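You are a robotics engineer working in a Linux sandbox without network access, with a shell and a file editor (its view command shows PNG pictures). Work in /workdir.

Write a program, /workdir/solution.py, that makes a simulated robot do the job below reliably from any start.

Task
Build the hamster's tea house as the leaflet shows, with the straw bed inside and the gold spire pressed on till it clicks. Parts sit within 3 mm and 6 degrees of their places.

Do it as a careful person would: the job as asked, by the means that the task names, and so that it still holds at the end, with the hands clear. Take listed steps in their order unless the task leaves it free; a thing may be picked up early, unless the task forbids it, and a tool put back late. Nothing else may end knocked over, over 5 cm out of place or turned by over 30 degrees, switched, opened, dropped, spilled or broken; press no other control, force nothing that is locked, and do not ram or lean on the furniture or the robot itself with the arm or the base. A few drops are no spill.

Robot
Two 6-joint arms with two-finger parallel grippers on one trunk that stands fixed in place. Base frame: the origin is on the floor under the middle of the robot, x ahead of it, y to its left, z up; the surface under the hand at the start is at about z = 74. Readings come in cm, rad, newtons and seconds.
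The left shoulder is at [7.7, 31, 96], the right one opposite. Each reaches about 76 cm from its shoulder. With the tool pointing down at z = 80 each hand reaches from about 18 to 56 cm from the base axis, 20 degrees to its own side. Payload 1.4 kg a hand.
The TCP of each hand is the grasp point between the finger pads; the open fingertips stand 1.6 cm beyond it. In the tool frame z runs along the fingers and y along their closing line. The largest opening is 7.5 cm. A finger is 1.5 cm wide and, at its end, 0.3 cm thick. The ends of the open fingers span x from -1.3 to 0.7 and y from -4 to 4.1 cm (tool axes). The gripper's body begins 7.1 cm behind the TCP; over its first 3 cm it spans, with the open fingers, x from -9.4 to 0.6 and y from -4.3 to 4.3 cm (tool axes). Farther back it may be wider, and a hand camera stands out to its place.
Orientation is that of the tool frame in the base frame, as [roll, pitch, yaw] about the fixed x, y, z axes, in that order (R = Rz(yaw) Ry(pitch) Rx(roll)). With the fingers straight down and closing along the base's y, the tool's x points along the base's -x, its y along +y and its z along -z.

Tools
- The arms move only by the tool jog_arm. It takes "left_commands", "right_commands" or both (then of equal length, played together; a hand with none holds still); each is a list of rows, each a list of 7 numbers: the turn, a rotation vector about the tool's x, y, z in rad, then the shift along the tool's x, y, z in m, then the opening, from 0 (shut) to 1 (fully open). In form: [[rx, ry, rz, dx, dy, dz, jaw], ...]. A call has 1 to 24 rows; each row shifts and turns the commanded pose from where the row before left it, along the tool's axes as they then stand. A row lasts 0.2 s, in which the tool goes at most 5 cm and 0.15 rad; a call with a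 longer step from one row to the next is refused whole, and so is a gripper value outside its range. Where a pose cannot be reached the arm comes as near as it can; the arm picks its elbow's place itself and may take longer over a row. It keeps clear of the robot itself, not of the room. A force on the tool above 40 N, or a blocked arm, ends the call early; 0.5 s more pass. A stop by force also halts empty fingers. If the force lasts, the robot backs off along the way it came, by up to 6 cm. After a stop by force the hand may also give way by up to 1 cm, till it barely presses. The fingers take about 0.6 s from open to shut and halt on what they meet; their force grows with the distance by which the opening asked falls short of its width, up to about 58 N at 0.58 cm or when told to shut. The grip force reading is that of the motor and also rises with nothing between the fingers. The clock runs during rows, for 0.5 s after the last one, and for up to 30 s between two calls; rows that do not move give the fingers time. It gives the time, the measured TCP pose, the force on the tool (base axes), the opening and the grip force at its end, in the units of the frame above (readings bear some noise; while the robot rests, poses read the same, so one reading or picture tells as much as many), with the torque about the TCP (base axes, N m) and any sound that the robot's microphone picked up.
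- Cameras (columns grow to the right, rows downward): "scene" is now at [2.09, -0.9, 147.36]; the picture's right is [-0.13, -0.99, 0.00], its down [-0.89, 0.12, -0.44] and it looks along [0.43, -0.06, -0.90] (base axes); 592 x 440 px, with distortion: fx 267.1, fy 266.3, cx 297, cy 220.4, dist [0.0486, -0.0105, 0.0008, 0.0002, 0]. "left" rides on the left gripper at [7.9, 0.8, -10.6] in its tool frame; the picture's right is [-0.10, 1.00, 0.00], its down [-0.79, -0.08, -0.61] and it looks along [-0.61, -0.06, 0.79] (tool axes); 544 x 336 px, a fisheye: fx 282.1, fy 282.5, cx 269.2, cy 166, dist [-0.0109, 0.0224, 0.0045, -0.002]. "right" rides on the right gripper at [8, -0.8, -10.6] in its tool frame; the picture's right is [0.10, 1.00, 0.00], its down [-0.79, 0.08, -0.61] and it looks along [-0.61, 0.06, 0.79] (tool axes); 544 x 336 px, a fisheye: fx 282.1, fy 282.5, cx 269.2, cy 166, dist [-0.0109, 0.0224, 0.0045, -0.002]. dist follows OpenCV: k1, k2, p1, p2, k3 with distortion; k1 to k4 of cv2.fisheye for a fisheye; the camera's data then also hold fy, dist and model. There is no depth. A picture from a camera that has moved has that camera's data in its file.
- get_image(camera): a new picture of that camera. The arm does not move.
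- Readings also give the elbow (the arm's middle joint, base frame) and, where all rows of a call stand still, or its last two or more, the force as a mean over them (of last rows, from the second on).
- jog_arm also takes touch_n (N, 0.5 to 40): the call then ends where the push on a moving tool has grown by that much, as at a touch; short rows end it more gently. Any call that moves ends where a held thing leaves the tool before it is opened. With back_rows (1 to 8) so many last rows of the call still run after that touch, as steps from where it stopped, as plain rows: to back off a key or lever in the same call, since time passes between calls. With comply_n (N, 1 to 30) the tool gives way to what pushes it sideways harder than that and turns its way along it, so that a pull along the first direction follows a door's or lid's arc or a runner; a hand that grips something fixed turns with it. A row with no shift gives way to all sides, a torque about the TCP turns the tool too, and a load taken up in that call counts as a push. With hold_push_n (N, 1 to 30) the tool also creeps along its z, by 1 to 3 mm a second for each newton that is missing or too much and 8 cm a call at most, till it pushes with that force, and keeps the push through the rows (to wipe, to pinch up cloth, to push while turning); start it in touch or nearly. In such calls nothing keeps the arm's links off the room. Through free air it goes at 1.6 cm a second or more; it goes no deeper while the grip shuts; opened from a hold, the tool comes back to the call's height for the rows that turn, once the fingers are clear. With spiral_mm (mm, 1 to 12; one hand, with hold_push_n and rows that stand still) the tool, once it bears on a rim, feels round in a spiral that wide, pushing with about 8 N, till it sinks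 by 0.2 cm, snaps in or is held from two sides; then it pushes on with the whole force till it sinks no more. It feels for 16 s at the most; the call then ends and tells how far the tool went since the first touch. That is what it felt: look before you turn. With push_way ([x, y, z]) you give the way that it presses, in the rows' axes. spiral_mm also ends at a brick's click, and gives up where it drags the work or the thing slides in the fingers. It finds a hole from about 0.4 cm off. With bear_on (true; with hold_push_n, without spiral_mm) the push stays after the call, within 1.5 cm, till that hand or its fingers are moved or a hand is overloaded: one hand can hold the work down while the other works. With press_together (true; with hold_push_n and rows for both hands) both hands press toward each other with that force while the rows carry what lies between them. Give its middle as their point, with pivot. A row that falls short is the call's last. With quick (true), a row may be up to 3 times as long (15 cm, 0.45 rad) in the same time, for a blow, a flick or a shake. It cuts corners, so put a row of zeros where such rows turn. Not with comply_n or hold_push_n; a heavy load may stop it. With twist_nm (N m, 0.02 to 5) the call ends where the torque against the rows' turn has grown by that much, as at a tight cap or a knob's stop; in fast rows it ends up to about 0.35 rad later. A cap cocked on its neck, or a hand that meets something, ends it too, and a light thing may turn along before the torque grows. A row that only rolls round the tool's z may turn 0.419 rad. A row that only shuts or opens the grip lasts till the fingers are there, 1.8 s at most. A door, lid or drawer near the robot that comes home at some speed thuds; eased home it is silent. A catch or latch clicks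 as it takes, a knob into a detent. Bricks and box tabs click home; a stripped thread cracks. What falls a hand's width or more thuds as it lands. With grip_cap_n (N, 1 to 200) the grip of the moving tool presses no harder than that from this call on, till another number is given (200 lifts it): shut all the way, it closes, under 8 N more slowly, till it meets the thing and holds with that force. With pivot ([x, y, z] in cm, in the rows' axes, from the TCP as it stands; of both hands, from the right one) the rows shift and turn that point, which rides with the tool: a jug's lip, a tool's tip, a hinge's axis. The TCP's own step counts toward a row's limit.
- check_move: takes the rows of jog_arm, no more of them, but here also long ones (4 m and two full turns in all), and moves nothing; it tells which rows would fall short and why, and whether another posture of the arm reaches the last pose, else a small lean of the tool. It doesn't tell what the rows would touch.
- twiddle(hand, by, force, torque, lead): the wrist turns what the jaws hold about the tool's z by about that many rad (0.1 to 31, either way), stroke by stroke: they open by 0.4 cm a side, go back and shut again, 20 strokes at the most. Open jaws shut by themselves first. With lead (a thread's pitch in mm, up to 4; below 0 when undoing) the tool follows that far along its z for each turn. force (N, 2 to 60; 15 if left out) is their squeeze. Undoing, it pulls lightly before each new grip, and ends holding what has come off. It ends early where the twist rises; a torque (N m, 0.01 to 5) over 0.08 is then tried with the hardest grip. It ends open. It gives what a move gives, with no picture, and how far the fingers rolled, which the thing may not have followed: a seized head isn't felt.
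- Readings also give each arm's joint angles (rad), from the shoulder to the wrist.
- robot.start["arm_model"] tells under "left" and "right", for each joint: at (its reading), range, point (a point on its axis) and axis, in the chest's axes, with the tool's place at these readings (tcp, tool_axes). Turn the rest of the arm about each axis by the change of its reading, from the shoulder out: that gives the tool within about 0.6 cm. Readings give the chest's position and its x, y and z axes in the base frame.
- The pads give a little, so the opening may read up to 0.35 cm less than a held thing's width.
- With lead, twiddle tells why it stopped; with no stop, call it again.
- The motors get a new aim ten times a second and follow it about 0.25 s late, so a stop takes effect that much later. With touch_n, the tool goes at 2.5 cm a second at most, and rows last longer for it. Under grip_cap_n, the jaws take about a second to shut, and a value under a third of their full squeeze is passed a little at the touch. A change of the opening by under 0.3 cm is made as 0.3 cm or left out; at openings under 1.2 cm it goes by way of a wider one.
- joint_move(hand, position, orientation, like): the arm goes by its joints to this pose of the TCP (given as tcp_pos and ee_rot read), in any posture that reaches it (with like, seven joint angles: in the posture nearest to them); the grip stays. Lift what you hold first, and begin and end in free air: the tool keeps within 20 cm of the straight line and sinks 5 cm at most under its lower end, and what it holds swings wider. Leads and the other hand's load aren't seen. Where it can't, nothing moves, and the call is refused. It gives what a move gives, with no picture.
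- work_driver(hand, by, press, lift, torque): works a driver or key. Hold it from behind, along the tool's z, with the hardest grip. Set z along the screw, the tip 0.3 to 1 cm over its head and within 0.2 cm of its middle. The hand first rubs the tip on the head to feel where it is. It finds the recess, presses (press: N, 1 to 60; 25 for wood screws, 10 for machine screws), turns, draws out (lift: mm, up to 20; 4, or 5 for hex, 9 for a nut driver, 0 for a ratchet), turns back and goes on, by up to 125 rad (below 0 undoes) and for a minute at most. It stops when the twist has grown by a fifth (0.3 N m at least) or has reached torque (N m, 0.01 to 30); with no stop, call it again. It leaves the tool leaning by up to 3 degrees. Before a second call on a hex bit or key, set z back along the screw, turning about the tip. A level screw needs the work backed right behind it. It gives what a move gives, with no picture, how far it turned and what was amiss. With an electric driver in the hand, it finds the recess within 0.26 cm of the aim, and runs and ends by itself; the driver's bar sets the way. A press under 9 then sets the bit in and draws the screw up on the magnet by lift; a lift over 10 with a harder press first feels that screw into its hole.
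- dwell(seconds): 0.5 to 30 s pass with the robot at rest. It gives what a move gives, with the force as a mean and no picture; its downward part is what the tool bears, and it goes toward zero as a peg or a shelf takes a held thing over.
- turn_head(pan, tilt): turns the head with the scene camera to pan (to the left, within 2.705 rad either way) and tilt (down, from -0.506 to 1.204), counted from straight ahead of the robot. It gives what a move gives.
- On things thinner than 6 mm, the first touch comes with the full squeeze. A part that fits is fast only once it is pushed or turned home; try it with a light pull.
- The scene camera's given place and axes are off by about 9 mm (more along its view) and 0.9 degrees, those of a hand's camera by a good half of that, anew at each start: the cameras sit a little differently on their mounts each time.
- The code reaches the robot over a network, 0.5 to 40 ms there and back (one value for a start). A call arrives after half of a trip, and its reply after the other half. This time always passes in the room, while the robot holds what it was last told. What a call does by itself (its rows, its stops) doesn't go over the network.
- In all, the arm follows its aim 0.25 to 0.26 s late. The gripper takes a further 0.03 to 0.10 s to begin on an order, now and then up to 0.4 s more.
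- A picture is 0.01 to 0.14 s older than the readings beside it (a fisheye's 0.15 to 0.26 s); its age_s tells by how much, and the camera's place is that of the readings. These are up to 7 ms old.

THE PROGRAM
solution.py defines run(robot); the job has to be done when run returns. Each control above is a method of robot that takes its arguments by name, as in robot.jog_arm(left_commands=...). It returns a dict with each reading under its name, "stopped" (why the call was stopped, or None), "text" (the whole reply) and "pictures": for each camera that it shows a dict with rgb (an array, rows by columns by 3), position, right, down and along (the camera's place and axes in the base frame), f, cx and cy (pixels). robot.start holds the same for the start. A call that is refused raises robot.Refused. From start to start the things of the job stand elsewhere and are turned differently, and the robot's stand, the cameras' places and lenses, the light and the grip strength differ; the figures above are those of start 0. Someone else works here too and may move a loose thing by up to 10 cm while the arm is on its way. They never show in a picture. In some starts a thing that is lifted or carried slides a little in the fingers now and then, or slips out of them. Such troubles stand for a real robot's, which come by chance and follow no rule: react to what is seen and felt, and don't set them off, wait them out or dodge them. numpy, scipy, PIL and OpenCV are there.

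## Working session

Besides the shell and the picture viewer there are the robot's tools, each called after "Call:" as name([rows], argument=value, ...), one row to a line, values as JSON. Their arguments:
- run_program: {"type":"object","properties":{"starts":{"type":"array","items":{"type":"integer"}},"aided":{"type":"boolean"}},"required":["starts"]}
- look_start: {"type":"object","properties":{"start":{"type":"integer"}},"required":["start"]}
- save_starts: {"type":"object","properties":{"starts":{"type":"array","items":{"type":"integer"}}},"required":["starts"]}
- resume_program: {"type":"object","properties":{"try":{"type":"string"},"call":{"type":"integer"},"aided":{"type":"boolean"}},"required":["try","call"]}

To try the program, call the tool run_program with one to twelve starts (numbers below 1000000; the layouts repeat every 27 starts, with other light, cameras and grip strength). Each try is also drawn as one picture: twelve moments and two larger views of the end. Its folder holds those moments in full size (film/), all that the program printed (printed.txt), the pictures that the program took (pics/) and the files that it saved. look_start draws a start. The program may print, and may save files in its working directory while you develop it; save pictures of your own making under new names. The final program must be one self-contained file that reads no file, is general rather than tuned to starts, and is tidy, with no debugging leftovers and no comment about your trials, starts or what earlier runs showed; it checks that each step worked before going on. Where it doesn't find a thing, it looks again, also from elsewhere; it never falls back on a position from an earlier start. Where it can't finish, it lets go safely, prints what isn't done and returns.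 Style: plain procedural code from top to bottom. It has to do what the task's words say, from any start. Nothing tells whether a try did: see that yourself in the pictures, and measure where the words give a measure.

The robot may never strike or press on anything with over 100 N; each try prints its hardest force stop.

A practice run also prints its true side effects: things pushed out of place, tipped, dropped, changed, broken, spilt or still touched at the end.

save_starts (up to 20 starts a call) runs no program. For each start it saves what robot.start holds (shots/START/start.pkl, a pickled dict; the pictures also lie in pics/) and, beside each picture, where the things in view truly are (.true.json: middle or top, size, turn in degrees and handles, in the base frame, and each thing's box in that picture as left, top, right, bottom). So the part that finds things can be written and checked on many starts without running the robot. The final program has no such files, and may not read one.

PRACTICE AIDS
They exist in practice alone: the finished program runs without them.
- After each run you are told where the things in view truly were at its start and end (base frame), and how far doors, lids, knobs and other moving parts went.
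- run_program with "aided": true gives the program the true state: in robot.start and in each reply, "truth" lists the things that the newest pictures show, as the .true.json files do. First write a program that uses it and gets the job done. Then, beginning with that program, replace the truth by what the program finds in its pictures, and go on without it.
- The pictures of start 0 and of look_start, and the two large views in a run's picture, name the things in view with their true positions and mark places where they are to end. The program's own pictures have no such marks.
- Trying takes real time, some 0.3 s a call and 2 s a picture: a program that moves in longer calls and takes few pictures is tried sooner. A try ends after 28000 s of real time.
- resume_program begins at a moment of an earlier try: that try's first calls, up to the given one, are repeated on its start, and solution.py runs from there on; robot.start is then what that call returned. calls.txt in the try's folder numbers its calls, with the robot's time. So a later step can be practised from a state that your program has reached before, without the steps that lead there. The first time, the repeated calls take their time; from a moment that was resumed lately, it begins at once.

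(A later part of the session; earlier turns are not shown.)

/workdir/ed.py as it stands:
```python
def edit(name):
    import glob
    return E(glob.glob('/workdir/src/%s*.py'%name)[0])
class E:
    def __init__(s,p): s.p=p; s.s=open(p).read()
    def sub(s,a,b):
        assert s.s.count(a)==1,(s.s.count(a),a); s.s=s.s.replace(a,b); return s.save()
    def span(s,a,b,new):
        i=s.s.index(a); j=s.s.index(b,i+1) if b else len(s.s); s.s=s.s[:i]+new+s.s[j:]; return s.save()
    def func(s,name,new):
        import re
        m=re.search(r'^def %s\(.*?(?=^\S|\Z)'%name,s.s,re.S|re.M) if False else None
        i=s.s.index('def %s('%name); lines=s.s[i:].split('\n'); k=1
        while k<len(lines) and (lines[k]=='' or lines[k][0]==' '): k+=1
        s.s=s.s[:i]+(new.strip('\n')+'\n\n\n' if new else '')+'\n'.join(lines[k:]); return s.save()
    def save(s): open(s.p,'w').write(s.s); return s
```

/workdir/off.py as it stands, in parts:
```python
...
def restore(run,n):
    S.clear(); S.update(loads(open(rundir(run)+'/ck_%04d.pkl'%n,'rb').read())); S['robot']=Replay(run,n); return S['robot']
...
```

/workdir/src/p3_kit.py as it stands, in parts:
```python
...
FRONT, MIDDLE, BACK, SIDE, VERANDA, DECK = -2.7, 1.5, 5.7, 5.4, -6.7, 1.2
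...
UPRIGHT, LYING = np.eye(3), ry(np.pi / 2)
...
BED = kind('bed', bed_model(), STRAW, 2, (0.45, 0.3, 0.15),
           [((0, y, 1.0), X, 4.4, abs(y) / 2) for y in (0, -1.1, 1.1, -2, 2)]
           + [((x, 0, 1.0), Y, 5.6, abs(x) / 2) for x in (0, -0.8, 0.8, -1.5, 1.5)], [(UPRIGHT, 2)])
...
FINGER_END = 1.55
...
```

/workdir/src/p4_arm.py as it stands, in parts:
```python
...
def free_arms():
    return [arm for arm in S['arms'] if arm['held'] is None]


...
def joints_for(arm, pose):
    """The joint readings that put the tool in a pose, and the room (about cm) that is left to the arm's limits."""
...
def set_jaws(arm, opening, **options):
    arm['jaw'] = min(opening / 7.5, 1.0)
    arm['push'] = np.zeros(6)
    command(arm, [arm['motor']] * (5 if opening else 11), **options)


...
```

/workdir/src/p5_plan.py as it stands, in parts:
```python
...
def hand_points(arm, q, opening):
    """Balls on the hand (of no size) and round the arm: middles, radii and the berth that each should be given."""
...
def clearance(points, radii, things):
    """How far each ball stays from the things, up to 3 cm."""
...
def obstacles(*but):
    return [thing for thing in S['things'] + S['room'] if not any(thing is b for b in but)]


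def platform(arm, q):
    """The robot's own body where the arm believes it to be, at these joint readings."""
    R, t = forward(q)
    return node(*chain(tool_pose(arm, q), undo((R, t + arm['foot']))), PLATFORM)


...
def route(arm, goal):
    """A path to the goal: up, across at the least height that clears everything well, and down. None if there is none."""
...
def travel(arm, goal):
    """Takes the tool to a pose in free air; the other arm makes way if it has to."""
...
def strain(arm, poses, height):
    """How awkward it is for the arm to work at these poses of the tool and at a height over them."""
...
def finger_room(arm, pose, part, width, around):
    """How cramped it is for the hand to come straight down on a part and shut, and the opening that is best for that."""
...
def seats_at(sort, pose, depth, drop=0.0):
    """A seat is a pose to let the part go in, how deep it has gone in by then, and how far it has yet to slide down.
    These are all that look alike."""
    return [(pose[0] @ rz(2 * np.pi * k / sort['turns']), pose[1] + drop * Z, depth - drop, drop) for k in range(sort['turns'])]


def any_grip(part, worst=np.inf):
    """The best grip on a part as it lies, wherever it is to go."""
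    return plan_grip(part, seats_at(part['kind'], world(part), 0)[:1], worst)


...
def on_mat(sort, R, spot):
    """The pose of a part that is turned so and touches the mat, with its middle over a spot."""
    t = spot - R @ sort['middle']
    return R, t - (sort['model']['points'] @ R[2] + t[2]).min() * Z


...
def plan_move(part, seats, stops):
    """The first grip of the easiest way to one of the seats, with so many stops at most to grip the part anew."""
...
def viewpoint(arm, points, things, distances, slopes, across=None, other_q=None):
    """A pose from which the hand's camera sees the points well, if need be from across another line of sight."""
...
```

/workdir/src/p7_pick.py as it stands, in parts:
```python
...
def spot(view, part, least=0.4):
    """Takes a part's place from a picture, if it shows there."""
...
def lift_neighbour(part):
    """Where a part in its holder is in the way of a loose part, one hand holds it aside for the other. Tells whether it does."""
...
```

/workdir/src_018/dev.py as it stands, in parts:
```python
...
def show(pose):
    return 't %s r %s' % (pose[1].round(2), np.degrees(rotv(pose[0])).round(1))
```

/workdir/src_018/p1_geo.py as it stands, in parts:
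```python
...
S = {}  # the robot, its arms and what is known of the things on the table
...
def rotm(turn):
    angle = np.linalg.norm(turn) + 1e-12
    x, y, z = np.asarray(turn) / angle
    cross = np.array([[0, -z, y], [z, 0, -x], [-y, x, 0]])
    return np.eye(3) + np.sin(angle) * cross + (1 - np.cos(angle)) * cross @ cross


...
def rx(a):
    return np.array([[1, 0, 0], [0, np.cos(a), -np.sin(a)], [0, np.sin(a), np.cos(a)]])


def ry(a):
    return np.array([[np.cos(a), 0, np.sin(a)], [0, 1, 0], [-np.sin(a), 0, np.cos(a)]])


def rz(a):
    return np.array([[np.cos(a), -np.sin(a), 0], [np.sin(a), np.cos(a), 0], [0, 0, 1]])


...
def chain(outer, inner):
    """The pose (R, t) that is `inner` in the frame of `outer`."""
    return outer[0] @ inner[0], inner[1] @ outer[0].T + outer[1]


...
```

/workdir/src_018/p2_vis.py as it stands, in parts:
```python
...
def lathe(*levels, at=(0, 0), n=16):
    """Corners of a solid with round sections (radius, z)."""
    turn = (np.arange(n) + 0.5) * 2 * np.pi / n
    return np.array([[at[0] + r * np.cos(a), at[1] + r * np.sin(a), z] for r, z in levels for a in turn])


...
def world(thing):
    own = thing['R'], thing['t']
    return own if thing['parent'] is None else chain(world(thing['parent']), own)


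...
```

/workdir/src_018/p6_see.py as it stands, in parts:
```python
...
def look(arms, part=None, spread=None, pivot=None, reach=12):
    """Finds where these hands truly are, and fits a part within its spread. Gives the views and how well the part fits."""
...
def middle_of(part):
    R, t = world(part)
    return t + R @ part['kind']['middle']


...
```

Call:
run_program(starts=[60,64,73])

```text
start 60: the program ran to its end; ended at 264 s after 119 calls; force stops 0; side effects: house side1 is still touched; picture: runs/023_start60/film.png
truly, at the start (base frame, cm): straw bed block middle [21.8, 23.3, 76.1], turned 127.0 degrees; grooved corner post middle [49.1, 9.0, 80.3], turned -90.0 degrees; grooved corner post middle [49.1, 14.8, 80.3], turned -90.0 degrees; grooved corner post middle [49.1, 20.6, 80.3], turned -90.0 degrees; grooved corner post middle [49.1, 26.4, 80.3], turned -90.0 degrees; paper-paned wall middle [42.5, 21.0, 79.2], turned -90.0 degrees; round-window wall middle [29.1, 13.5, 79.2], turned -90.0 degrees; round-window wall middle [29.1, 24.5, 79.2], turned -90.0 degrees; doorway wall middle [36.5, 12.5, 79.2], turned -90.0 degrees; wide lower roof middle [43.5, -29.0, 77.1], turned -90.0 degrees; red upper storey middle [43.1, -45.0, 77.5], turned -49.0 degrees; pointed top roof middle [26.5, -22.9, 78.2], turned 10.0 degrees; veranda railing middle [34.8, -41.5, 77.5], turned -90.0 degrees; veranda railing middle [29.3, -41.5, 77.5], turned -90.0 degrees; gold roof spire middle [53.8, -33.6, 74.6], turned -144.0 degrees; tea house floor middle [37.3, -9.0, 76.4], turned -90.0 degrees
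truly, at the end (base frame, cm): straw bed block middle [21.8, 23.3, 76.1], turned 127.0 degrees; grooved corner post middle [49.1, 9.0, 80.3], turned -90.0 degrees; grooved corner post middle [49.1, 14.8, 80.3], turned -90.0 degrees; grooved corner post middle [49.1, 20.6, 80.3], turned -90.0 degrees; grooved corner post middle [49.1, 26.4, 80.3], turned -90.0 degrees; paper-paned wall middle [42.5, 21.0, 79.2], turned -90.0 degrees; round-window wall middle [29.1, 13.5, 79.2], turned -90.0 degrees; round-window wall middle [25.9, -44.7, 95.2], turned -180.0 degrees; doorway wall middle [36.5, 12.5, 79.2], turned -90.0 degrees; wide lower roof middle [43.5, -29.0, 77.1], turned -90.0 degrees; red upper storey middle [43.1, -45.0, 77.5], turned -48.0 degrees; pointed top roof middle [26.5, -22.9, 78.2], turned 10.0 degrees; veranda railing middle [34.8, -41.5, 77.5], turned -90.0 degrees; veranda railing middle [29.3, -41.5, 77.5], turned -90.0 degrees; gold roof spire middle [53.8, -33.6, 74.6], turned -144.0 degrees; tea house floor middle [37.3, -9.0, 76.4], turned -90.0 degrees
^^^^^^^^^^^^^^^^^^^^^^^^^^^^^^^^^^^^^^^^^^^^^^^^^^^^^^^^^^^^^^^^^^^^^^^^^^^^^^^^^^^^^
  File "solution.py", line 1990, in bring
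    arm = pick(part, seats)
  File "solution.py", line 1664, in pick
    plan = approach(part, seats)
  File "solution.py", line 1603, in approach
    raise Trouble('there is no way to grip the ' + part['kind']['name'])
<run_path>.Trouble: there is no way to grip the bed

done []

start 64: the program ran to its end; ended at 271 s after 185 calls; force stops 0; side effects: none; picture: runs/023_start64/film.png
truly, at the start (base frame, cm): straw bed block middle [28.5, 16.5, 76.3], turned -63.0 degrees; grooved corner post middle [54.1, 24.0, 80.3], turned -90.0 degrees; grooved corner post middle [54.1, 29.8, 80.3], turned -90.0 degrees; grooved corner post middle [54.1, 35.6, 80.3], turned -90.0 degrees; grooved corner post middle [54.1, 41.4, 80.3], turned -90.0 degrees; paper-paned wall middle [47.5, 36.0, 79.2], turned -90.0 degrees; round-window wall middle [34.1, 28.5, 79.2], turned -90.0 degrees; round-window wall middle [34.1, 39.5, 79.2], turned -90.0 degrees; doorway wall middle [41.5, 27.5, 79.2], turned -90.0 degrees; wide lower roof middle [48.5, -14.0, 77.1], turned -90.0 degrees; red upper storey middle [47.2, -34.1, 77.2], turned -25.0 degrees; pointed top roof middle [33.8, -10.5, 78.2], turned -90.0 degrees; veranda railing middle [39.8, -26.5, 77.5], turned -90.0 degrees; veranda railing middle [34.3, -26.5, 77.5], turned -90.0 degrees; gold roof spire middle [26.1, -1.6, 74.7], turned -86.0 degrees; tea house floor middle [42.3, 6.0, 76.4], turned -90.0 degrees
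truly, at the end (base frame, cm): straw bed block middle [43.8, 6.0, 77.5], turned -90.0 degrees; grooved corner post middle [54.1, 24.0, 80.3], turned -90.0 degrees; grooved corner post middle [54.1, 29.8, 80.3], turned -90.0 degrees; grooved corner post middle [54.1, 35.6, 80.3], turned -90.0 degrees; grooved corner post middle [54.1, 41.4, 80.3], turned -90.0 degrees; paper-paned wall middle [47.5, 36.0, 79.2], turned -90.0 degrees; round-window wall middle [34.1, 28.5, 79.2], turned -90.0 degrees; round-window wall middle [34.1, 39.5, 79.2], turned -90.0 degrees; doorway wall middle [41.5, 27.5, 79.2], turned -90.0 degrees; wide lower roof middle [48.5, -14.0, 77.1], turned -90.0 degrees; red upper storey middle [47.2, -34.1, 77.2], turned -25.0 degrees; pointed top roof middle [33.8, -10.5, 78.2], turned -90.0 degrees; veranda railing middle [39.8, -26.5, 77.5], turned -90.0 degrees; veranda railing middle [34.3, -26.5, 77.5], turned -90.0 degrees; gold roof spire middle [30.0, -2.1, 76.4], turned -45.0 degrees
done [0]

start 73: the program ran to its end; ended at 140 s after 93 calls; force stops 0; side effects: none; picture: runs/023_start73/film.png
truly, at the start (base frame, cm): straw bed block middle [60.5, -10.0, 76.3], turned -90.0 degrees; grooved corner post middle [59.1, 14.0, 80.3], turned -90.0 degrees; grooved corner post middle [59.1, 19.8, 80.3], turned -90.0 degrees; grooved corner post middle [59.1, 25.6, 80.3], turned -90.0 degrees; grooved corner post middle [59.1, 31.4, 80.3], turned -90.0 degrees; paper-paned wall middle [52.5, 26.0, 79.2], turned -90.0 degrees; round-window wall middle [39.1, 18.5, 79.2], turned -90.0 degrees; round-window wall middle [39.1, 29.5, 79.2], turned -90.0 degrees; doorway wall middle [46.5, 17.5, 79.2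], turned -90.0 degrees; wide lower roof middle [53.5, -24.0, 77.1], turned -90.0 degrees; red upper storey middle [58.8, -37.5, 77.5], turned -94.0 degrees; pointed top roof middle [37.1, -17.6, 78.2], turned 171.0 degrees; veranda railing middle [44.8, -36.5, 77.5], turned -90.0 degrees; veranda railing middle [39.3, -36.5, 77.5], turned -90.0 degrees; gold roof spire middle [31.5, -9.8, 74.6], turned -6.0 degrees; tea house floor middle [47.3, -4.0, 76.4], turned -90.0 degrees
truly, at the end (base frame, cm): straw bed block middle [48.8, -4.1, 77.5], turned -90.0 degrees; grooved corner post middle [59.1, 14.0, 80.3], turned -90.0 degrees; grooved corner post middle [59.1, 19.8, 80.3], turned -90.0 degrees; grooved corner post middle [59.1, 25.6, 80.3], turned -90.0 degrees; grooved corner post middle [59.1, 31.4, 80.3], turned -90.0 degrees; paper-paned wall middle [52.5, 26.0, 79.2], turned -90.0 degrees; round-window wall middle [39.1, 18.5, 79.2], turned -90.0 degrees; round-window wall middle [39.1, 29.5, 79.2], turned -90.0 degrees; doorway wall middle [46.5, 17.5, 79.2], turned -90.0 degrees; wide lower roof middle [53.5, -24.0, 77.1], turned -90.0 degrees; red upper storey middle [58.8, -37.5, 77.5], turned -94.0 degrees; pointed top roof middle [37.1, -17.6, 78.2], turned 171.0 degrees; veranda railing middle [44.8, -36.5, 77.5], turned -90.0 degrees; veranda railing middle [39.3, -36.5, 77.5], turned -90.0 degrees; gold roof spire middle [31.5, -9.8, 74.6], turned -6.0 degrees
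done [0]
```

```bash
cd /workdir; cat lg.sh; ./lg.sh 023_start60 15 119 'miss|widen|follow|guess' 170 | head -60; ./lg.sh 023_start64 15 130 'miss \[|widen|follow|guess' 170 | head -70;  ./lg.sh 023_start73 15 40 'miss \[|widen|follow' 170
```

```text
#!/bin/bash
# lg.sh RUN from to [exclude pattern]
awk -F'[][]' -v a=$2 -v b=$3 '/^\[[0-9]+\]/{on=($2+0>=a && $2+0<=b)} on' runs/$1*/log.txt | grep -v "guess\|  camera\|${4:-  miss}" | sed 's/np.float64//g; s/array//g; s/  */ /g; s/\[ /[/g; s/ \]/]/g; s/[(),]//g' | cut -c1-${5:-170}
[16] widen 12 1 50.00 0.86 [0.42 0.78 -0.02 0.11 -0.16 -2.5]
[16] look ['left' 0.86 [0.93 1.79 -0.21 1.23 -0.17 -6.09]]
[17] left follow 18 dq [-4. -4. 2. 1. -2. 1.] t [-10.59 53.98 23.3]
[18] right follow 14 dq [-2. -6. 7. 3. 8. -8.] t [-3.08 -6.07 20.38]
[21] mount right 0.88 [0.22 -0.39 0.14 0. -0. -0.01]
[23] widen 12 1 50.00 0.83 [0.21 0.86 -0.04 -1.04 -0.99 0.27]
[23] look ['right' 0.83 [0.46 1.81 0.09 -1.49 -2.93 2.11]]
[24] right follow 14 dq [0. 0. 6. 0. -0. 0.] t [-11.75 -36.37 23.01]
[24] ===== surveyed robot t 41.20 real 38.21 cpu 5.78
[25] find spire 0.00 t [0. 0. -50.] r [0. 0. 0.]
[27] left follow 22 dq [-2. -6. 8. -9. -7. 1.] t [-1.11 2.23 11.58]
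[31] widen 12 1 14.15 0.94 [0.55 0.84 0.01 0.05 -0.13 -0.12]
[31] look ['left' 0.94 [0.19 0.18 -0.07 0.09 -0.01 0.1]]
[31] find spire 0.58 t [17.97 -25.49 -0.96] r [-90.4 52.8 90.3]
[31] hemmed in spire False
[31] hemmed in pointed roof False
[31] hemmed in storey False
[31] ===== step 0 bed robot t 51.30 real 48.96 cpu 7.96
[33] left follow 22 dq [3. -0. 0. 4. 5. -2.] t [-11.06 53.88 23.39]
[34] find bed 0.51 t [-15.2 32.2 -0.09] r [-14.2 -25.7 61.7]
[35] left follow 12 dq [0. 1. -1. 3. 2. -1.] t [-15.01 32.39 12.29]
[39] widen 12 1 17.78 0.86 [0.09 -0.86 0.37 -1.04 0.12 0.44]
[39] look ['left' 0.86 [0.05 -0.24 0.11 -0.56 -0.39 0.15]]
[39] find bed 0.76 t [-15.16 32.35 -0.11] r [-9.6 -28.1 40.1]
[39] TROUBLE there is no way to grip the bed
[40] left follow 11 dq [-2. 5. 3. -4. -3. 0.] t [-11.05 53.63 23.03]
[41] find bed 0.50 t [-15.24 32.16 -0.1] r [-14.4 -25.4 58.8]
[42] left follow 11 dq [5. 2. -1. 3. 2. -2.] t [-15.03 32.44 12.25]
[46] widen 12 1 8.00 0.87 [0.03 -0.26 -0.01 -0.71 0.16 -0.01]
[46] look ['left' 0.87 [0.  -0.01 0.  -0.1  0.02 -0.]]
[46] find bed 0.78 t [-15.17 32.37 -0.13] r [-7.5 -28.4 40.]
[46] plan right 1.64 open 2.56 lean 30.00 t [-8.2 31.38 6.5] r [-110.4 110.4 29.6] to t [-8.2 33.5 0.] r [0. 0. 0.] 1.0 0.0
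[47] left follow 11 dq [-1. 4. 5. -5. -2. -3.] t [-11.13 53.66 23.]
[49] right follow 28 dq [-4. -9. -4. 1. 1. -1.] t [-7.94 31.41 11.1]
[53] widen 12 1 31.21 0.78 [0.96 -0.99 -1.1 -0.87 0.1 0.84]
[53] widen 1 1 12 0.74 [0.14 0.14 -0.14 0.15 -0.04 -0.]
[53] look ['right' 0.78 [1.02 -0.23 -0.74 -1.02 -0.23 -0.06]]
[53] part wall 0.76 [0.02 0.03 -0. 0.14 -0.12 -0.05] t [-8.18 33.53 -0.] r [0.1 -0.1 -0.]
[54] right follow 3 dq [-0. 20. 6. 0. -2. 1.] t [-8.34 31. 6.99]
[56] widen 12 1 8.00 0.77 [-0.29 -0.13 0.33 -0.14 -0.08 0.35]
[56] widen 1 1 12 0.75 [-0.54 0.47 0.06 -0.32 0.11 0.03]
[56] look ['right' 0.77 [-0.05 -0.02 0.04 -0.01 0.01 0.12]]
[56] part wall 0.75 [-0.05 0.07 0. -0.31 0.33 0.05] t [-8.23 33.6 -0.] r [-0.2 0.2 0.]
[56] miss [0.8 1.8 2. 0.1 0.1 -0.] step [0. -16. 0. -13. 0. 0.] push [0. 0. 0. 0. 0. 0.]
[57] miss [0.5 1.2 2. -0. 0.2 -0.] step [0. -17. 0. -9. 0. 0.] push [0. 0. 0. 0. 0. 0.]
[58] miss [0.2 0.6 2.4 -0.3 0.3 -0.] step [0. -22. 0. 0. 0. 0.] push [0. 0. 0. 0. 0. 0.]
[59] miss [0.4 0.7 2.3 -0.2 0.2 -0.] step [0. -21. 0. 0. 0. 0.] push [0. 0. 0. 0. 0. 0.]
[60] miss [0.4 0.8 1.7 -0.2 0.2 -0.] step [0. -14. 0. -6. 0. 0.] push [0. 0. 0. 0. 0. 0.]
[61] miss [-0.4 -1. -1.2 -0.5 0.4 -0.] step [0. 9. 0. 8. 0. 0.] push [0. 0. 0. 0. 0. 0.]
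[62] miss [0.6 0.8 -0.3 -0.3 0.2 -0.1] step [0. 0. 0. 0. 0. 0.] push [0. 0. 0. 0. 0. 0.]
[63] right follow 3 dq [1. -3. -4. -1. -2. 2.] t [-8.17 31.66 7.2]
[63] miss [0.3 -0.2 -7. 0.2 0. -0.1] step [0. 12. 0. 0. 0. 0.] push [0. 0. 0. 0. 0. 0.]
[64] miss [0.5 -0.3 -6.6 0.2 0. -0.1] step [0. 12. 0. 0. 0. 0.] push [0. 0. 0. 0. 0. 0.]
[65] miss [0.9 -0.6 -0.5 0.2 0. -0.1] step [0. 0. 0. 0. 0. 0.] push [0. 0. 0. 0. 0. 0.]
[65] grasp miss [0.08 -0.08 -0.05 0. 0. -0.]
[66] gap 0.32 force 33.50
[67] right follow 7 dq [0. 15. -4. 8. 0. 0.] t [-8.41 31.34 9.29]
[69] right follow 29 dq [6. -6. -0. -1. 0. -1.] t [-11.67 -35.41 23.45]
[69] TROUBLE there is no way to grip the bed
[70] right follow 3 dq [-0. 8. 8. -3. 1. 2.] t [-11.72 -35.37 25.08]
[16] widen 12 1 50.00 0.85 [-0.1 0.77 0.03 -0.07 -1.12 -0.5]
[16] look ['left' 0.85 [-0.2  1.64 -0.08 0.63 -2.51 -1.08]]
[17] left follow 14 dq [-3. -1. 2. -0. -1. 1.] t [-16.8 38.39 22.67]
[18] right follow 18 dq [-3. -4. -6. -5. 10. -2.] t [-4.36 -8.85 19.74]
[21] mount right 0.89 [-0.52 0.51 0.62 -0. -0. -0.01]
[23] widen 12 1 50.00 0.84 [-0.16 1.18 -0.14 -0.4 -0.81 -1.31]
[23] look ['right' 0.84 [-0.35 2.67 -0.02 0.35 -2.42 -1.85]]
[24] right follow 19 dq [-1. 1. 2. 2. -2. 0.] t [-17.46 -50.9 22.91]
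[24] ===== surveyed robot t 41.60 real 37.63 cpu 5.52
[25] find spire 0.33 t [-16.71 -6.44 -0.64] r [56.3 96.2 -41.1]
[26] right follow 18 dq [-3. -5. 6. -6. 2. 1.] t [-15.52 -8.51 11.69]
[30] widen 12 1 13.71 0.84 [0.51 -0.23 -0.13 0.43 -0.71 -0.29]
[30] look ['right' 0.84 [0.14 -0.02 -0.05 0.15 -0.46 -0.08]]
[30] find spire 0.82 t [-16.33 -5.98 -0.97] r [65.7 71.5 -65.8]
[30] hemmed in spire True
[31] right follow 18 dq [7. -5. 3. 1. -5. 2.] t [-17.13 -51.12 22.92]
[32] find spire 0.39 t [-16.48 -6.23 -0.96] r [58.3 75.6 -58.3]
[33] right follow 18 dq [-4. -3. 5. -5. 2. -0.] t [-15.61 -8.55 11.79]
[37] widen 12 1 8.00 0.82 [-0.09 0.08 0.1 -0.15 -0.18 -0.25]
[37] look ['right' 0.82 [-0.01 0.01 0.  -0.02 -0.03 -0.05]]
[37] find spire 0.82 t [-16.36 -6. -0.64] r [76. 86. -55.6]
[37] plan left 0.01 open 1.40 lean 0.00 t [-16.28 -6.62 0.77] r [119.2 134.8 -0.] to t [-16.36 -6. -0.64] r [76. 86. -55.6] 
[38] right follow 18 dq [3. 3. 0. 2. -2. 2.] t [-17.15 -51.21 22.82]
[39] left follow 20 dq [0. -1. 9. -2. -13. -2.] t [-16.58 -6.49 4.61]
[43] widen 12 1 22.57 0.90 [-0.33 0.58 -0.67 0.32 0.18 0.19]
[43] widen 1 1 12 0.70 [-0.07 -0.21 0.06 -0.02 0. -0.2]
[43] look ['left' 0.9 [-0.22 0.42 -0.12 0.28 0.27 0.07]]
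[43] part spire 0.72 [-0.02 -0.06 0. -0.01 0. -0.62] t [-16.36 -6.06 -0.64] r [76.6 85.6 -56.]
[43] find spire 0.87 t [-16.31 -6.06 -0.64] r [81.9 82.2 -59.9]
[44] left follow 5 dq [4. 2. 1. -1. -1. -1.] t [-16.21 -6.57 2.49]
[46] widen 12 1 8.00 0.93 [-0.87 1.14 -0.24 0.54 -0.23 -0.73]
[46] widen 1 1 12 0.75 [-0.08 0.02 0.03 -0.06 0.03 -0.4]
[46] look ['left' 0.93 [-0.09 0.15 -0.08 0.33 0.08 -0.16]]
[46] part spire 0.73 [-0.03 0.01 0. -0.04 0.02 -1.84] t [-16.28 -6.05 -0.64] r [83.5 81.1 -61.]
[46] plan left 0.01 open 1.40 lean 0.00 t [-16.3 -6.67 0.78] r [-129.1 -125.4 0.] to t [-16.28 -6.05 -0.64] r [83.5 81.1 -61.] 
[47] left follow 3 dq [2. 7. -8. 7. 2. -0.] t [-16.2 -6.62 4.73]
[51] widen 12 1 8.00 0.92 [1.32 -1.95 1.5 -0.11 -0.66 -0.05]
[51] widen 1 1 12 0.62 [0.33 -0. -0.03 -0.1 0.03 -0.17]
[51] look ['left' 0.92 [0.11 -0.21 0.2  -0.39 -0.27 -0.02]]
[51] part spire 0.61 [0.09 -0. -0. -0.06 0.02 -0.96] t [-16.16 -6.05 -0.64] r [84.2 80.5 -61.7]
[52] left follow 3 dq [0. 2. -4. 1. -1. -4.] t [-16.13 -6.76 2.58]
[54] widen 12 1 8.00 0.94 [-1.7 2.1 -1.64 0. 0.48 -0.05]
[54] widen 1 1 12 0.72 [-0.44 -0.02 0.02 -0.1 0.03 -0.19]
[54] look ['left' 0.94 [-0.15 0.24 -0.24 0.44 0.3  -0.01]]
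[54] part spire 0.68 [-0.14 0. 0. -0.07 0.02 -0.77] t [-16.28 -6.05 -0.64] r [84.9 80. -62.2]
[54] miss [2.7 -7.1 -3.7 -0.7 -0.5 -0.3] step [0. 19. 0. -18. -6. -7.] push [0. 0. 0. 0. 0. 0.]
[55] miss [0.8 -2.7 -1.1 -0.3 -0.4 -0.1] step [0. 5. 0. -7. -3. 0.] push [0. 0. 0. 0. 0. 0.]
[56] miss [-0.3 0.2 -0.9 -0.1 -0.3 -0.1] step [0. 0. 0. 0. 0. 0.] push [0. 0. 0. 0. 0. 0.]
[56] miss [1.9 -3.4 -9.8 -0.4 -0.5 -0.1] step [0. 18. 0. -10. 0. 0.] push [0. 0. 0. 0. 0. 0.]
[57] miss [1.5 -1.4 -0.4 -0.3 -0.4 -0.1] step [0. 0. 0. -5. 2. 0.] push [0. 0. 0. 0. 0. 0.]
[58] miss [0. 2.2 0.3 -0. -0.3 -0.] step [0. 0. 0. 4. 4. 0.] push [0. 0. 0. 0. 0. 0.]
[59] miss [0.5 0. 0.2 -0.2 -0.3 -0.] step [0. 0. 0. 0. 0. 0.] push [0. 0. 0. 0. 0. 0.]
[59] miss [1.1 -1.3 -5.7 -0.3 -0.3 -0.] step [0. 7. 0. -7. 0. 0.] push [0. 0. 0. 0. 0. 0.]
[60] miss [-0. 0.5 -3.7 -0.1 -0.2 0.] step [0. 5. 0. 0. 0. 0.] push [0. 0. 0. 0. 0. 0.]
[61] miss [-0. 0.4 -2.2 -0.1 -0.2 -0.] step [0. 3. 0. 0. 0. 0.] push [0. 0. 0. 0. 0. 0.]
[62] miss [-0. 0.4 -1.9 -0.1 -0.2 -0.] step [0. 3. 0. 0. 0. 0.] push [0. 0. 0. 0. 0. 0.]
[63] miss [-0.1 0.5 -1.5 -0.1 -0.2 -0.] step [0. 2. 0. 0. 0. 0.] push [0. 0. 0. 0. 0. 0.]
[64] astride [-0.04 0.08 -0.04 -0. -0.01 -0.] [-0.2 -0.7 -0.8]
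[65] miss [-1.9 0.3 -0.5 -0.1 -0.1 -0.] step [0. 0. 0. 8. -17. 0.] push [0. 0. 0. 0. 0. 0.]
[66] miss [-0.8 0.4 -0.4 -0.1 -0.3 -0.] step [0. 0. 0. 0. 0. 0.] push [0. 0. 0. 0. 0. 0.]
[66] drawn [0.18 0.09 -0.03 -0. -0.02 -0.] [-0.2 -1.3 -0.5]
[67] miss [-2.5 0.5 -0.4 -0.1 -0.3 -0.] step [0. 0. 0. 12. -22. 0.] push [0. 0. 0. 0. 0. 0.]
[68] miss [-1.3 0.2 -0.4 -0.1 -0.5 -0.] step [0. 0. 0. 5. -12. 0.] push [0. 0. 0. 0. 0. 0.]
[69] miss [-0.7 0.3 -0.3 -0. -0.5 -0.] step [0. 0. 0. 0. 0. 0.] push [0. 0. 0. 0. 0. 0.]
[69] drawn [0.56 0.06 -0.02 -0. -0.04 -0.] [0.0 -0.7 -0.3]
[70] miss [-2.2 0.4 -0.3 -0. -0.5 -0.] step [-22. 4. 0. 8. 31. 24.] push [0. 0. 0. 0. 0. 0.]
[71] left follow 3 dq [4. -4. 2. -5. -4. -0.] t [-17.17 -6.73 0.84]
[71] miss [-0.5 0.2 -0.9 -0.3 -0.2 -0.1] step [0. 0. 0. 0. 0. 0.] push [0. 0. 0. 0. 0. 0.]
[71] drawn [0.87 0.04 -0.07 -0.02 -0.02 -0.01] [-0.5 0.9 -0.6]
[74] left follow 8 dq [-0. 5. 0. -4. -0. 0.] t [-17.18 -6.73 4.65]
[16] widen 12 1 50.00 0.84 [-1.2 0.54 0.16 -0.51 -0.03 -0.08]
[16] look ['left' 0.84 [-2.57 0.8  -0.19 0.01 1.88 -0.58]]
[17] left follow 17 dq [-6. 5. -4. 10. 1. 0.] t [-20.42 49.21 23.2]
[18] right follow 15 dq [-4. -5. 4. -6. 7. 3.] t [-5.62 -7.73 19.5]
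[21] mount right 0.85 [-0.14 -0.03 0.28 -0. 0. -0.01]
[23] widen 12 1 50.00 0.83 [-1.35 0.41 0.24 1.07 -1.39 -1.55]
[23] look ['right' 0.83 [-2.88 1.1  0.09 2.36 -2.27 -3.]]
[24] right follow 15 dq [3. -2. -0. 4. -2. 0.] t [-21.7 -40.89 22.28]
[24] ===== surveyed robot t 39.90 real 35.39 cpu 5.15
[25] find spire 0.00 t [0. 0. -50.] r [0. 0. 0.]
[26] left follow 20 dq [3. -5. 0. -1. 0. 1.] t [-3.96 3.7 10.25]
[30] widen 12 1 13.36 0.86 [0.2 0.76 -0.43 0.48 -0.13 -0.79]
[30] look ['left' 0.86 [0.07 0.17 -0.12 0.39 -0.01 -0.1]]
[30] find spire 0.60 t [-15.5 -5.59 0.59] r [-64.1 72.5 64.]
[30] hemmed in spire False
[30] hemmed in pointed roof False
[30] hemmed in storey False
[30] ===== step 0 bed robot t 49.00 real 45.26 cpu 7.89
[30] plan right 1.41 open 7.50 lean 30.01 t [12.87 -6.58 2.21] r [-36.3 146.2 9.7] to t [1.5 0. 1.2] r [0. 0. 0.] 0.3 0
[31] right follow 20 dq [-3. -11. 10. -2. 0. 4.] t [12.87 -6.77 6.52]
[35] widen 12 1 22.30 0.77 [-1.75 -0.71 0.84 -0.03 -0.2 0.05]
[35] widen 1 1 12 0.12 [0.29 -0.21 -0.06 -0.03 0.12 -1.06]
[35] widen 1 2.50 12 0.84 [-0.4 0.28 0.59 -0.02 0.2 -2.78]
[35] look ['right' 0.77 [-0.65 -0.66 -0.51 -0.39 0.18 -0.]]
[35] part bed 0.85 [-0.3 0.21 0.05 0.05 0.36 -27.6] t [13.19 -6.04 0.05] r [0.1 0.3 0.1]
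[35] find bed 0.79 t [13.21 -6.02 0.03] r [0.2 0.2 0.2]
[35] plan right 1.95 open 7.50 lean 29.81 t [11.72 -6.03 2.25] r [-0.2 150.2 0.3] to t [1.5 0. 1.2] r [0. 0. 0.] 0.3 0
[36] left follow 20 dq [-4. -5. 7. 1. 1. 1.] t [-20.72 48.66 23.05]
[37] right follow 9 dq [-4. -5. 4. 2. -1. 14.] t [11.72 -6.34 6.39]
```

```bash
cd /workdir && cat > e8.py <<'E'
from ed import edit
edit('p3').sub("for x in (0, -0.8, 0.8, -1.5, 1.5)], [(UPRIGHT, 2)])", "for x in (0, -0.8, 0.8, -1.5, 1.5)], [(UPRIGHT, 2)], rocks=0.45)")
e = edit('p5')
e.sub("""                for tilt in (-sort['rocks'], sort['rocks']) if face is UPRIGHT and sort['rocks'] else ():
                    seats += [(*on_mat(sort, seat[0] @ ry(tilt), spot), 0, 0) for seat in seats[:sort['turns']]]
""", """                for axis in (Y, -Y, X, -X)[:2 if sort['turns'] > 2 else 4] if face is UPRIGHT and sort['rocks'] else ():
                    seats += [(*on_mat(sort, seat[0] @ rotm(sort['rocks'] * axis), spot), 0, 0) for seat in seats[:sort['turns']]]
""")
e = edit('p7')
e.sub("def lift_neighbour(part):", "def lift_neighbour(part, seats):").sub("plan, neighbour['t'] = any_grip(part), home[1]", "plan, neighbour['t'] = any_grip(part) and plan_move(part, seats, 1), home[1]").sub("or lift_neighbour(part) else", "or lift_neighbour(part, seats) else")
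e.func('glance', '''
def glance(part, point, again=True):
    """Looks for a part with the camera of a hand that can see this point of the table; one that shows only at the
    picture's side gets a second look."""
    for arm in sorted(free_arms(), key=lambda arm: -arm['side'] * point[1]):
        pose = viewpoint(arm, point + lathe((2, 0.5), n=6), obstacles(part), (24, 28, 33), (75, 60, 45))
        if pose is not None and route(arm, pose) is not None:
            travel(arm, pose)
            set_jaws(arm, 7.5)
            if not spot(look([arm])[0][0], part, 0.45):
                return False
            return not again or np.linalg.norm(middle_of(part) - point) < 7 or glance(part, middle_of(part), False)
    return False
''')
E
python3 e8.py && cat > q3.py <<'E'
from lay import *
restore('023_start60',119)
part=S['parts']['bed'][0]; print(show(world(part)), [a['held'] is not None for a in S['arms']])
seats=seats_at(BED,(np.eye(3),np.array([MIDDLE,0,DECK])),0.3)
t0=time.time(); p=plan_move(part,seats,1); print(p and (p['arm']['name'],p['cost'],p['opening'],show(chain(world(part),p['hold'])),p['point'],show(p['seat'])),time.time()-t0)
print(chain(world(part),p['hold'])[0].round(2), chain(p['seat'],p['hold'])[0].round(2))
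E
python3 q3.py; ./lg.sh 023_start64 74 130 'miss \|widen\|follow' 170 | head -50
```

```text
t [-15.17  32.35  -0.09] r [ -9.9 -28.2  40.2] [False, True]
None 9.464062213897705
[76] look ['left' 0.97 [0.22 -0.16 0.21 -0.43 -0.36 0.21]]
[76] part spire 0.61 [0.02 0.07 0. -0.07 0.01 -1.23] t [-16.92 -5.96 -0.64] r [85.8 79.2 -63.1]
[76] find spire 0.84 t [-16.96 -5.89 -0.97] r [71. 68.2 -71.]
[76] plan right 1.90 open 2.30 lean 14.98 t [-17.01 -7.12 0.29] r [-116.7 121.5 15.4] to t [-10.87 -6.87 0.74] r [100.8 41.8 -100.8] 0.0 0.0
[82] look ['right' 0.86 [-0.07 -0.5  -0.03 -0.62 0.2  0.28]]
[82] part spire 0.82 [-0.05 0.01 -0.01 -0.07 -0. -0.48] t [-17. -5.87 -0.98] r [71.3 67.9 -71.4]
[82] find spire 0.83 t [-17. -5.89 -0.99] r [71.4 67.7 -71.6]
[85] look ['right' 0.85 [0.06 -0.04 0.01 -0.01 0.02 -0.07]]
[85] part spire 0.80 [-0.03 -0.03 -0. 0.02 0. -0.38] t [-17.02 -5.92 -0.99] r [71.7 67.5 -71.9]
[93] gap 1.38 force 34.10
[98] look ['right' 0.69 [0.25 -0.13 0.1  0.01 -0.14 -0.23]]
[98] part spire 0.77 [0.12 0. 0.14 -0.08 0.66 -0.29] t [-10.86 -7.11 2.56] r [99.3 41.8 -100.7]
[100] lower 0.70 [0.03 0.06 -0.7 0.11 -0.24 0.08] F [1.2 0.2 1.0]
[101] lower 0.66 [-0.22 -0.23 -0.66 -0.5 0.3 0.08] F [0.2 0.2 0.3]
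[102] lower 0.55 [-0.17 -0.17 -0.55 -0.34 0.16 0.08] F [0.1 -0.2 -0.9]
[103] lower 0.32 [-0.08 -0.07 -0.32 -0.06 -0.09 0.08] F [-0.3 0.3 -0.4]
[104] lower 0.26 [-0.06 -0.06 -0.26 0. -0.14 0.08] F [0.1 -0.5 0.0]
[105] lower 0.12 [-0.01 -0. -0.12 0.16 -0.3 0.12] F [-0.1 0.5 0.1]
[106] lower 0.05 [0.02 0.02 -0.05 0.24 -0.36 0.12] F [0.1 0.7 0.1]
[107] lower 0.05 [0.03 0.01 -0.05 0.24 -0.36 0.09] F [0.4 1.4 0.9]
[108] lower 0.05 [0.03 0.01 -0.05 0.24 -0.36 0.09] F [0.1 1.3 -0.3]
[109] lower 0.04 [0.03 0.01 -0.04 0.24 -0.37 0.09] F [0.0 0.2 0.3]
[110] lower 0.04 [0.03 0.01 -0.04 0.24 -0.37 0.09] F [-0.6 -0.5 1.1]
[111] lower 0.04 [0.05 -0. -0.04 0.25 -0.37 0.06] F [-0.1 -0.5 0.6]
[112] lower 0.03 [0.05 0. -0.03 0.25 -0.38 0.06] F [-0.7 -0.3 0.5]
[118] look ['right' 0.71 [-0.07 0.17 0.18 0.24 -0.15 0.27]]
[118] part spire 0.82 [-0.23 -0.05 -0.01 -0.14 0.13 0.42] t [-11.16 -6.91 0.75] r [100. 41.9 -101.1]
[118] find spire 0.87 t [-11.16 -6.9 0.72] r [99.7 41.8 -101.3]
[118] hemmed in pointed roof False
[118] hemmed in storey False
[118] ===== step 0 bed robot t 180.40 real 203.02 cpu 27.14
[118] plan left 0.21 open 6.60 lean 0.03 t [-14.65 10. 2.1] r [93.1 154.1 0.] to t [1.5 0. 1.2] r [0. 0. 0.] 0.3 0
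[124] look ['left' 0.8 [-0.21 -0.09 -0.21 -0.11 0.33 0.07]]
[124] part bed 0.87 [0.87 0.44 -0.1 -1.47 -0.49 -0.9] t [-13.77 10.43 -0.1] r [-1.5 -0.2 26.8]
[124] find bed 0.85 t [-13.77 10.42 -0.11] r [-1.8 -0.2 26.8]
[124] plan left 0.18 open 6.60 lean 1.78 t [-13.79 10.49 1.99] r [93.6 152.1 -1.7] to t [1.5 0. 1.2] r [0. 0. 0.] 0.3 0
[129] look ['left' 0.8 [0.14 0.14 0.13 -0.15 -0.24 0.31]]
[129] part bed 0.79 [0.01 0.01 -0.02 -0.06 -0.33 0.06] t [-13.76 10.43 -0.13] r [-1.9 -0.5 26.9]Traceback (most recent call last):
  File "/workdir/q3.py", line 6, in <module>
    print(chain(world(part),p['hold'])[0].round(2), chain(p['seat'],p['hold'])[0].round(2))
                            ~^^^^^^^^
TypeError: 'NoneType' object is not subscriptable
```

```bash
cd /workdir && cat > q3.py <<'E'
from lay import *
restore('023_start60',119)
part=S['parts']['bed'][0]; sort=part['kind']; around=obstacles(part); arm=S['arms'][0]
turns,points,widths,dis=sort['holds']
names=[t['kind']['name'] if 'kind' in t else 'thing%d'%i for i,t in enumerate(around)]
for arm in S['arms']:
  poses=chain(world(part),(turns,points)); st=strain(arm,poses,4); best=[]
  for n in np.flatnonzero(st<40):
    for bite in (0.45,0.15):
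        pose=poses[0][n],poses[1][n]-(FINGER_END-bite)*poses[0][n][:,2]
        q=joints_for(arm,pose)[0]; gap=widths[n]+0.8
        p,r,b=hand_points(arm,q,gap)
        plat=clearance(p,r+b,[platform(arm,q)]).min(); c=np.array([(clearance(p,r,[t])-0.45*b).min() for t in around]); own=clearance(p,r,[part]).min()
        best.append((min(plat+.09,c.min(),own-.1),arm['name'],round(st[n],1),points[n].round(1).tolist(),bite,round(plat,2),names[c.argmin()],c.min().round(2),round(own,2),'inpart',turns[n][:,2].round(2).tolist(),pose[0][:,2].round(2).tolist(),pose[0][:,0].round(2).tolist(),finger_room(arm,pose,part,widths[n],around)[0] if min(plat+.09,c.min(),own-.1)>0 else ''))
  best.sort(key=lambda b:-b[0])
  for b in best[:12]: print('   ',round(b[0],2),*b[1:])
E
python3 q3.py
```

```text
    0.06 left 1.6 [1.5, 0.0, 1.0] 0.15 0.09 thing0 0.06 0.25 inpart [-0.87, 0.0, -0.5] [-0.32, -0.56, -0.76] [-0.75, -0.34, 0.57] inf
    -0.17 left 1.6 [1.5, 0.0, 1.0] 0.45 -0.01 thing0 -0.17 0.19 inpart [-0.87, 0.0, -0.5] [-0.32, -0.56, -0.76] [-0.75, -0.34, 0.57] 
    -0.28 left 1.8 [0.8, 0.0, 1.0] 0.15 -0.37 thing0 -0.12 0.25 inpart [-0.87, 0.0, -0.5] [-0.32, -0.56, -0.76] [-0.75, -0.34, 0.57] 
    -0.38 left 1.8 [0.8, 0.0, 1.0] 0.45 -0.47 thing0 -0.35 0.19 inpart [-0.87, 0.0, -0.5] [-0.32, -0.56, -0.76] [-0.75, -0.34, 0.57] 
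    -0.76 left 2.3 [1.5, 0.0, 1.0] 0.15 1.76 thing16 -0.76 0.25 inpart [-0.92, 0.0, -0.38] [-0.42, -0.6, -0.68] [-0.7, -0.26, 0.66] 
    -0.81 left 2.4 [0.0, 0.0, 1.0] 0.15 -0.9 thing0 -0.34 0.18 inpart [-0.87, 0.0, -0.5] [-0.32, -0.56, -0.76] [-0.75, -0.34, 0.57] 
    -0.91 left 2.4 [0.0, 0.0, 1.0] 0.45 -1.0 thing0 -0.52 0.19 inpart [-0.87, 0.0, -0.5] [-0.32, -0.56, -0.76] [-0.75, -0.34, 0.57] 
    -0.96 left 2.3 [1.5, 0.0, 1.0] 0.45 1.63 thing16 -0.96 0.25 inpart [-0.92, 0.0, -0.38] [-0.42, -0.6, -0.68] [-0.7, -0.26, 0.66] 
    -1.02 left 2.3 [0.8, 0.0, 1.0] 0.15 1.3 thing16 -1.02 0.2 inpart [-0.92, 0.0, -0.38] [-0.42, -0.6, -0.68] [-0.7, -0.26, 0.66] 
    -1.22 left 2.3 [0.8, 0.0, 1.0] 0.45 1.17 thing16 -1.22 0.22 inpart [-0.92, 0.0, -0.38] [-0.42, -0.6, -0.68] [-0.7, -0.26, 0.66] 
    -1.32 left 2.3 [0.0, 0.0, 1.0] 0.15 0.77 thing16 -1.32 0.2 inpart [-0.92, 0.0, -0.38] [-0.42, -0.6, -0.68] [-0.7, -0.26, 0.66] 
    -1.34 left 2.9 [-0.8, 0.0, 1.0] 0.15 -1.43 thing0 -0.63 0.18 inpart [-0.87, 0.0, -0.5] [-0.32, -0.56, -0.76] [-0.75, -0.34, 0.57] 
    -0.86 right 2.9 [0.0, -2.0, 1.0] 0.45 -0.81 thing0 -0.86 0.21 inpart [0.0, 0.97, -0.26] [-0.43, 0.73, -0.53] [0.62, -0.19, -0.76] 
    -0.99 right 2.9 [0.0, -2.0, 1.0] 0.15 -0.68 thing0 -0.99 0.18 inpart [0.0, 0.97, -0.26] [-0.43, 0.73, -0.53] [0.62, -0.19, -0.76] 
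    -1.03 right 2.2 [0.0, -2.0, 1.0] 0.15 -0.03 thing0 -1.03 0.25 inpart [0.0, 0.87, -0.5] [-0.25, 0.66, -0.71] [-0.71, 0.37, 0.6] 
    -1.07 right 2.3 [0.0, -1.1, 1.0] 0.15 -0.53 thing0 -1.07 0.18 inpart [0.0, 0.87, -0.5] [-0.25, 0.66, -0.71] [-0.71, 0.37, 0.6] 
    -1.08 right 2.2 [0.0, -2.0, 1.0] 0.45 -0.1 thing0 -1.08 0.19 inpart [0.0, 0.87, -0.5] [-0.25, 0.66, -0.71] [-0.71, 0.37, 0.6] 
    -1.09 right 2.3 [0.0, 0.0, 1.0] 0.15 -1.16 thing0 -1.09 0.18 inpart [0.0, 0.87, -0.5] [-0.25, 0.66, -0.71] [-0.71, 0.37, 0.6] 
    -1.1 right 2.9 [0.0, -1.1, 1.0] 0.15 -1.19 wall -0.89 0.18 inpart [0.0, 0.97, -0.26] [-0.43, 0.73, -0.53] [0.62, -0.19, -0.76] 
    -1.12 right 2.3 [0.0, -1.1, 1.0] 0.45 -0.61 thing0 -1.12 0.19 inpart [0.0, 0.87, -0.5] [-0.25, 0.66, -0.71] [-0.71, 0.37, 0.6] 
    -1.14 right 2.3 [0.0, 0.0, 1.0] 0.45 -1.23 thing0 -1.13 0.19 inpart [0.0, 0.87, -0.5] [-0.25, 0.66, -0.71] [-0.71, 0.37, 0.6] 
    -1.22 right 2.9 [0.0, -1.1, 1.0] 0.45 -1.31 wall -1.02 0.21 inpart [0.0, 0.97, -0.26] [-0.43, 0.73, -0.53] [0.62, -0.19, -0.76] 
    -1.43 right 1.6 [0.0, -2.0, 1.0] 0.15 -1.52 wall -0.48 0.18 inpart [0.0, 0.79, -0.61] [-0.16, 0.61, -0.78] [-0.74, 0.45, 0.5] 
    -1.48 right 1.6 [0.0, -2.0, 1.0] 0.45 -1.57 thing0 -0.59 0.29 inpart [0.0, 0.79, -0.61] [-0.16, 0.61, -0.78] [-0.74, 0.45, 0.5] 
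```

```bash
cd /workdir && cat > q3.py <<'E'
from lay import *
restore('023_start60',119)
part=S['parts']['bed'][0]; sort=part['kind']; around=obstacles(part); arm=S['arms'][0]
print([a['fault'][:9].round(3).tolist() for a in S['arms']])
turns,points,widths,dis=sort['holds']
names=[t['kind']['name'] if 'kind' in t else 'thing%d'%i for i,t in enumerate(around)]
for sk in [(a,b) for a in (-24,-12,0,12,24) for b in (-15,0,15)]:
 best=[]
 for arm in S['arms']:
  T=turns@rx(np.radians(sk[0]))@rz(np.radians(sk[1]))
  poses=chain(world(part),(T,points)); st=strain(arm,poses,4)
  for n in np.flatnonzero((st<8)&(turns[:,2,2]<-0.6)):
    for bite in (0.5,):
        pose=poses[0][n],poses[1][n]-(FINGER_END-bite)*poses[0][n][:,2]
        q=joints_for(arm,pose)[0]; gap=min(widths[n]+1.4,7.5)
        p,r,b=hand_points(arm,q,gap)
        plat=clearance(p,r+b,[platform(arm,q)]).min(); c=np.array([(clearance(p,r,[t])-0.45*b).min() for t in around]); own=clearance(p,r,[part]).min()
        best.append((min(plat+.09,c.min(),own-.1),arm['name'],round(st[n],1),points[n].round(1).tolist(),round(plat,2),names[c.argmin()],c.min().round(2),round(own,2),'inpart',turns[n][:,2].round(2).tolist(),pose[0][:,2].round(2).tolist(),pose[0][:,0].round(2).tolist()))
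 best.sort(key=lambda b:-b[0]); print(sk,sum(b[0]>0 for b in best))
 for b in best[:1]: print('   ',round(b[0],2),*b[1:])
E
python3 q3.py
```

```text
[[0.004, -0.005, -0.001, 0.004, -0.001, -0.101, -37.01, 8.712, -75.679], [0.013, -0.013, -0.003, -0.018, -0.05, 0.027, -37.769, 9.454, -75.705]]
(-24, -15) 1
    0.02 left 1.8 [1.5, 0.0, 1.0] 1.05 thing0 0.02 0.47 inpart [-0.71, 0.0, -0.71] [-0.34, -0.11, -0.93] [-0.66, -0.68, 0.32]
(-24, 0) 0
    -0.0 left 0.7 [1.5, 0.0, 1.0] 1.01 thing0 0.35 0.1 inpart [-0.79, 0.0, -0.61] [-0.44, -0.16, -0.88] [-0.79, -0.41, 0.46]
(-24, 15) 0
    -0.15 left 0.7 [1.5, 0.0, 1.0] 0.14 thing0 0.28 -0.05 inpart [-0.79, 0.0, -0.61] [-0.44, -0.16, -0.88] [-0.87, -0.16, 0.46]
(-12, -15) 2
    0.29 left 1.9 [1.5, 0.0, 1.0] 1.29 thing0 0.56 0.39 inpart [-0.79, 0.0, -0.61] [-0.34, -0.35, -0.88] [-0.63, -0.61, 0.48]
(-12, 0) 0
    -0.11 left 1.4 [1.5, 0.0, 1.0] -0.2 thing0 0.45 0.27 inpart [-0.79, 0.0, -0.61] [-0.34, -0.35, -0.88] [-0.79, -0.41, 0.46]
(-12, 15) 0
    -1.16 left 1.0 [1.5, 0.0, 1.0] -1.25 thing0 -0.11 0.26 inpart [-0.79, 0.0, -0.61] [-0.34, -0.35, -0.88] [-0.89, -0.17, 0.41]
(0, -15) 1
    0.1 left 3.6 [1.5, 0.0, 1.0] 0.01 thing0 0.6 0.25 inpart [-0.79, 0.0, -0.61] [-0.22, -0.51, -0.83] [-0.61, -0.59, 0.53]
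(0, 0) 0
    -1.48 right 1.6 [0.0, -2.0, 1.0] -1.57 thing0 -0.74 0.31 inpart [0.0, 0.79, -0.61] [-0.16, 0.61, -0.78] [-0.74, 0.45, 0.5]
(0, 15) 0
    -1.01 left 1.5 [0.0, -2.0, 1.0] -1.1 thing0 -0.89 0.31 inpart [0.0, 0.79, -0.61] [-0.16, 0.61, -0.78] [-0.54, 0.61, 0.58]
(12, -15) 0
    -0.6 right 1.1 [0.0, -2.0, 1.0] -0.69 wall -0.45 0.27 inpart [0.0, 0.79, -0.61] [-0.29, 0.46, -0.84] [-0.87, 0.24, 0.43]
(12, 0) 0
    -0.47 right 1.2 [0.0, -2.0, 1.0] 0.24 wall -0.47 0.24 inpart [0.0, 0.79, -0.61] [-0.29, 0.46, -0.84] [-0.74, 0.45, 0.5]
(12, 15) 0
    -0.68 left 0.6 [0.0, -2.0, 1.0] -0.77 wall -0.48 0.35 inpart [0.0, 0.71, -0.71] [-0.2, 0.39, -0.9] [-0.56, 0.7, 0.43]
(24, -15) 0
    -0.46 left 0.8 [0.0, -2.0, 1.0] -0.21 wall -0.46 -0.0 inpart [0.0, 0.79, -0.61] [-0.41, 0.29, -0.86] [-0.85, 0.22, 0.48]
(24, 0) 0
    -0.41 left 0.9 [0.0, -2.0, 1.0] 0.64 wall -0.41 0.23 inpart [0.0, 0.79, -0.61] [-0.41, 0.29, -0.86] [-0.74, 0.45, 0.5]
(24, 15) 0
    -0.41 right 1.1 [0.0, -1.1, 1.0] 2.17 wall -0.41 0.38 inpart [0.0, 0.79, -0.61] [-0.41, 0.29, -0.86] [-0.57, 0.66, 0.49]
```

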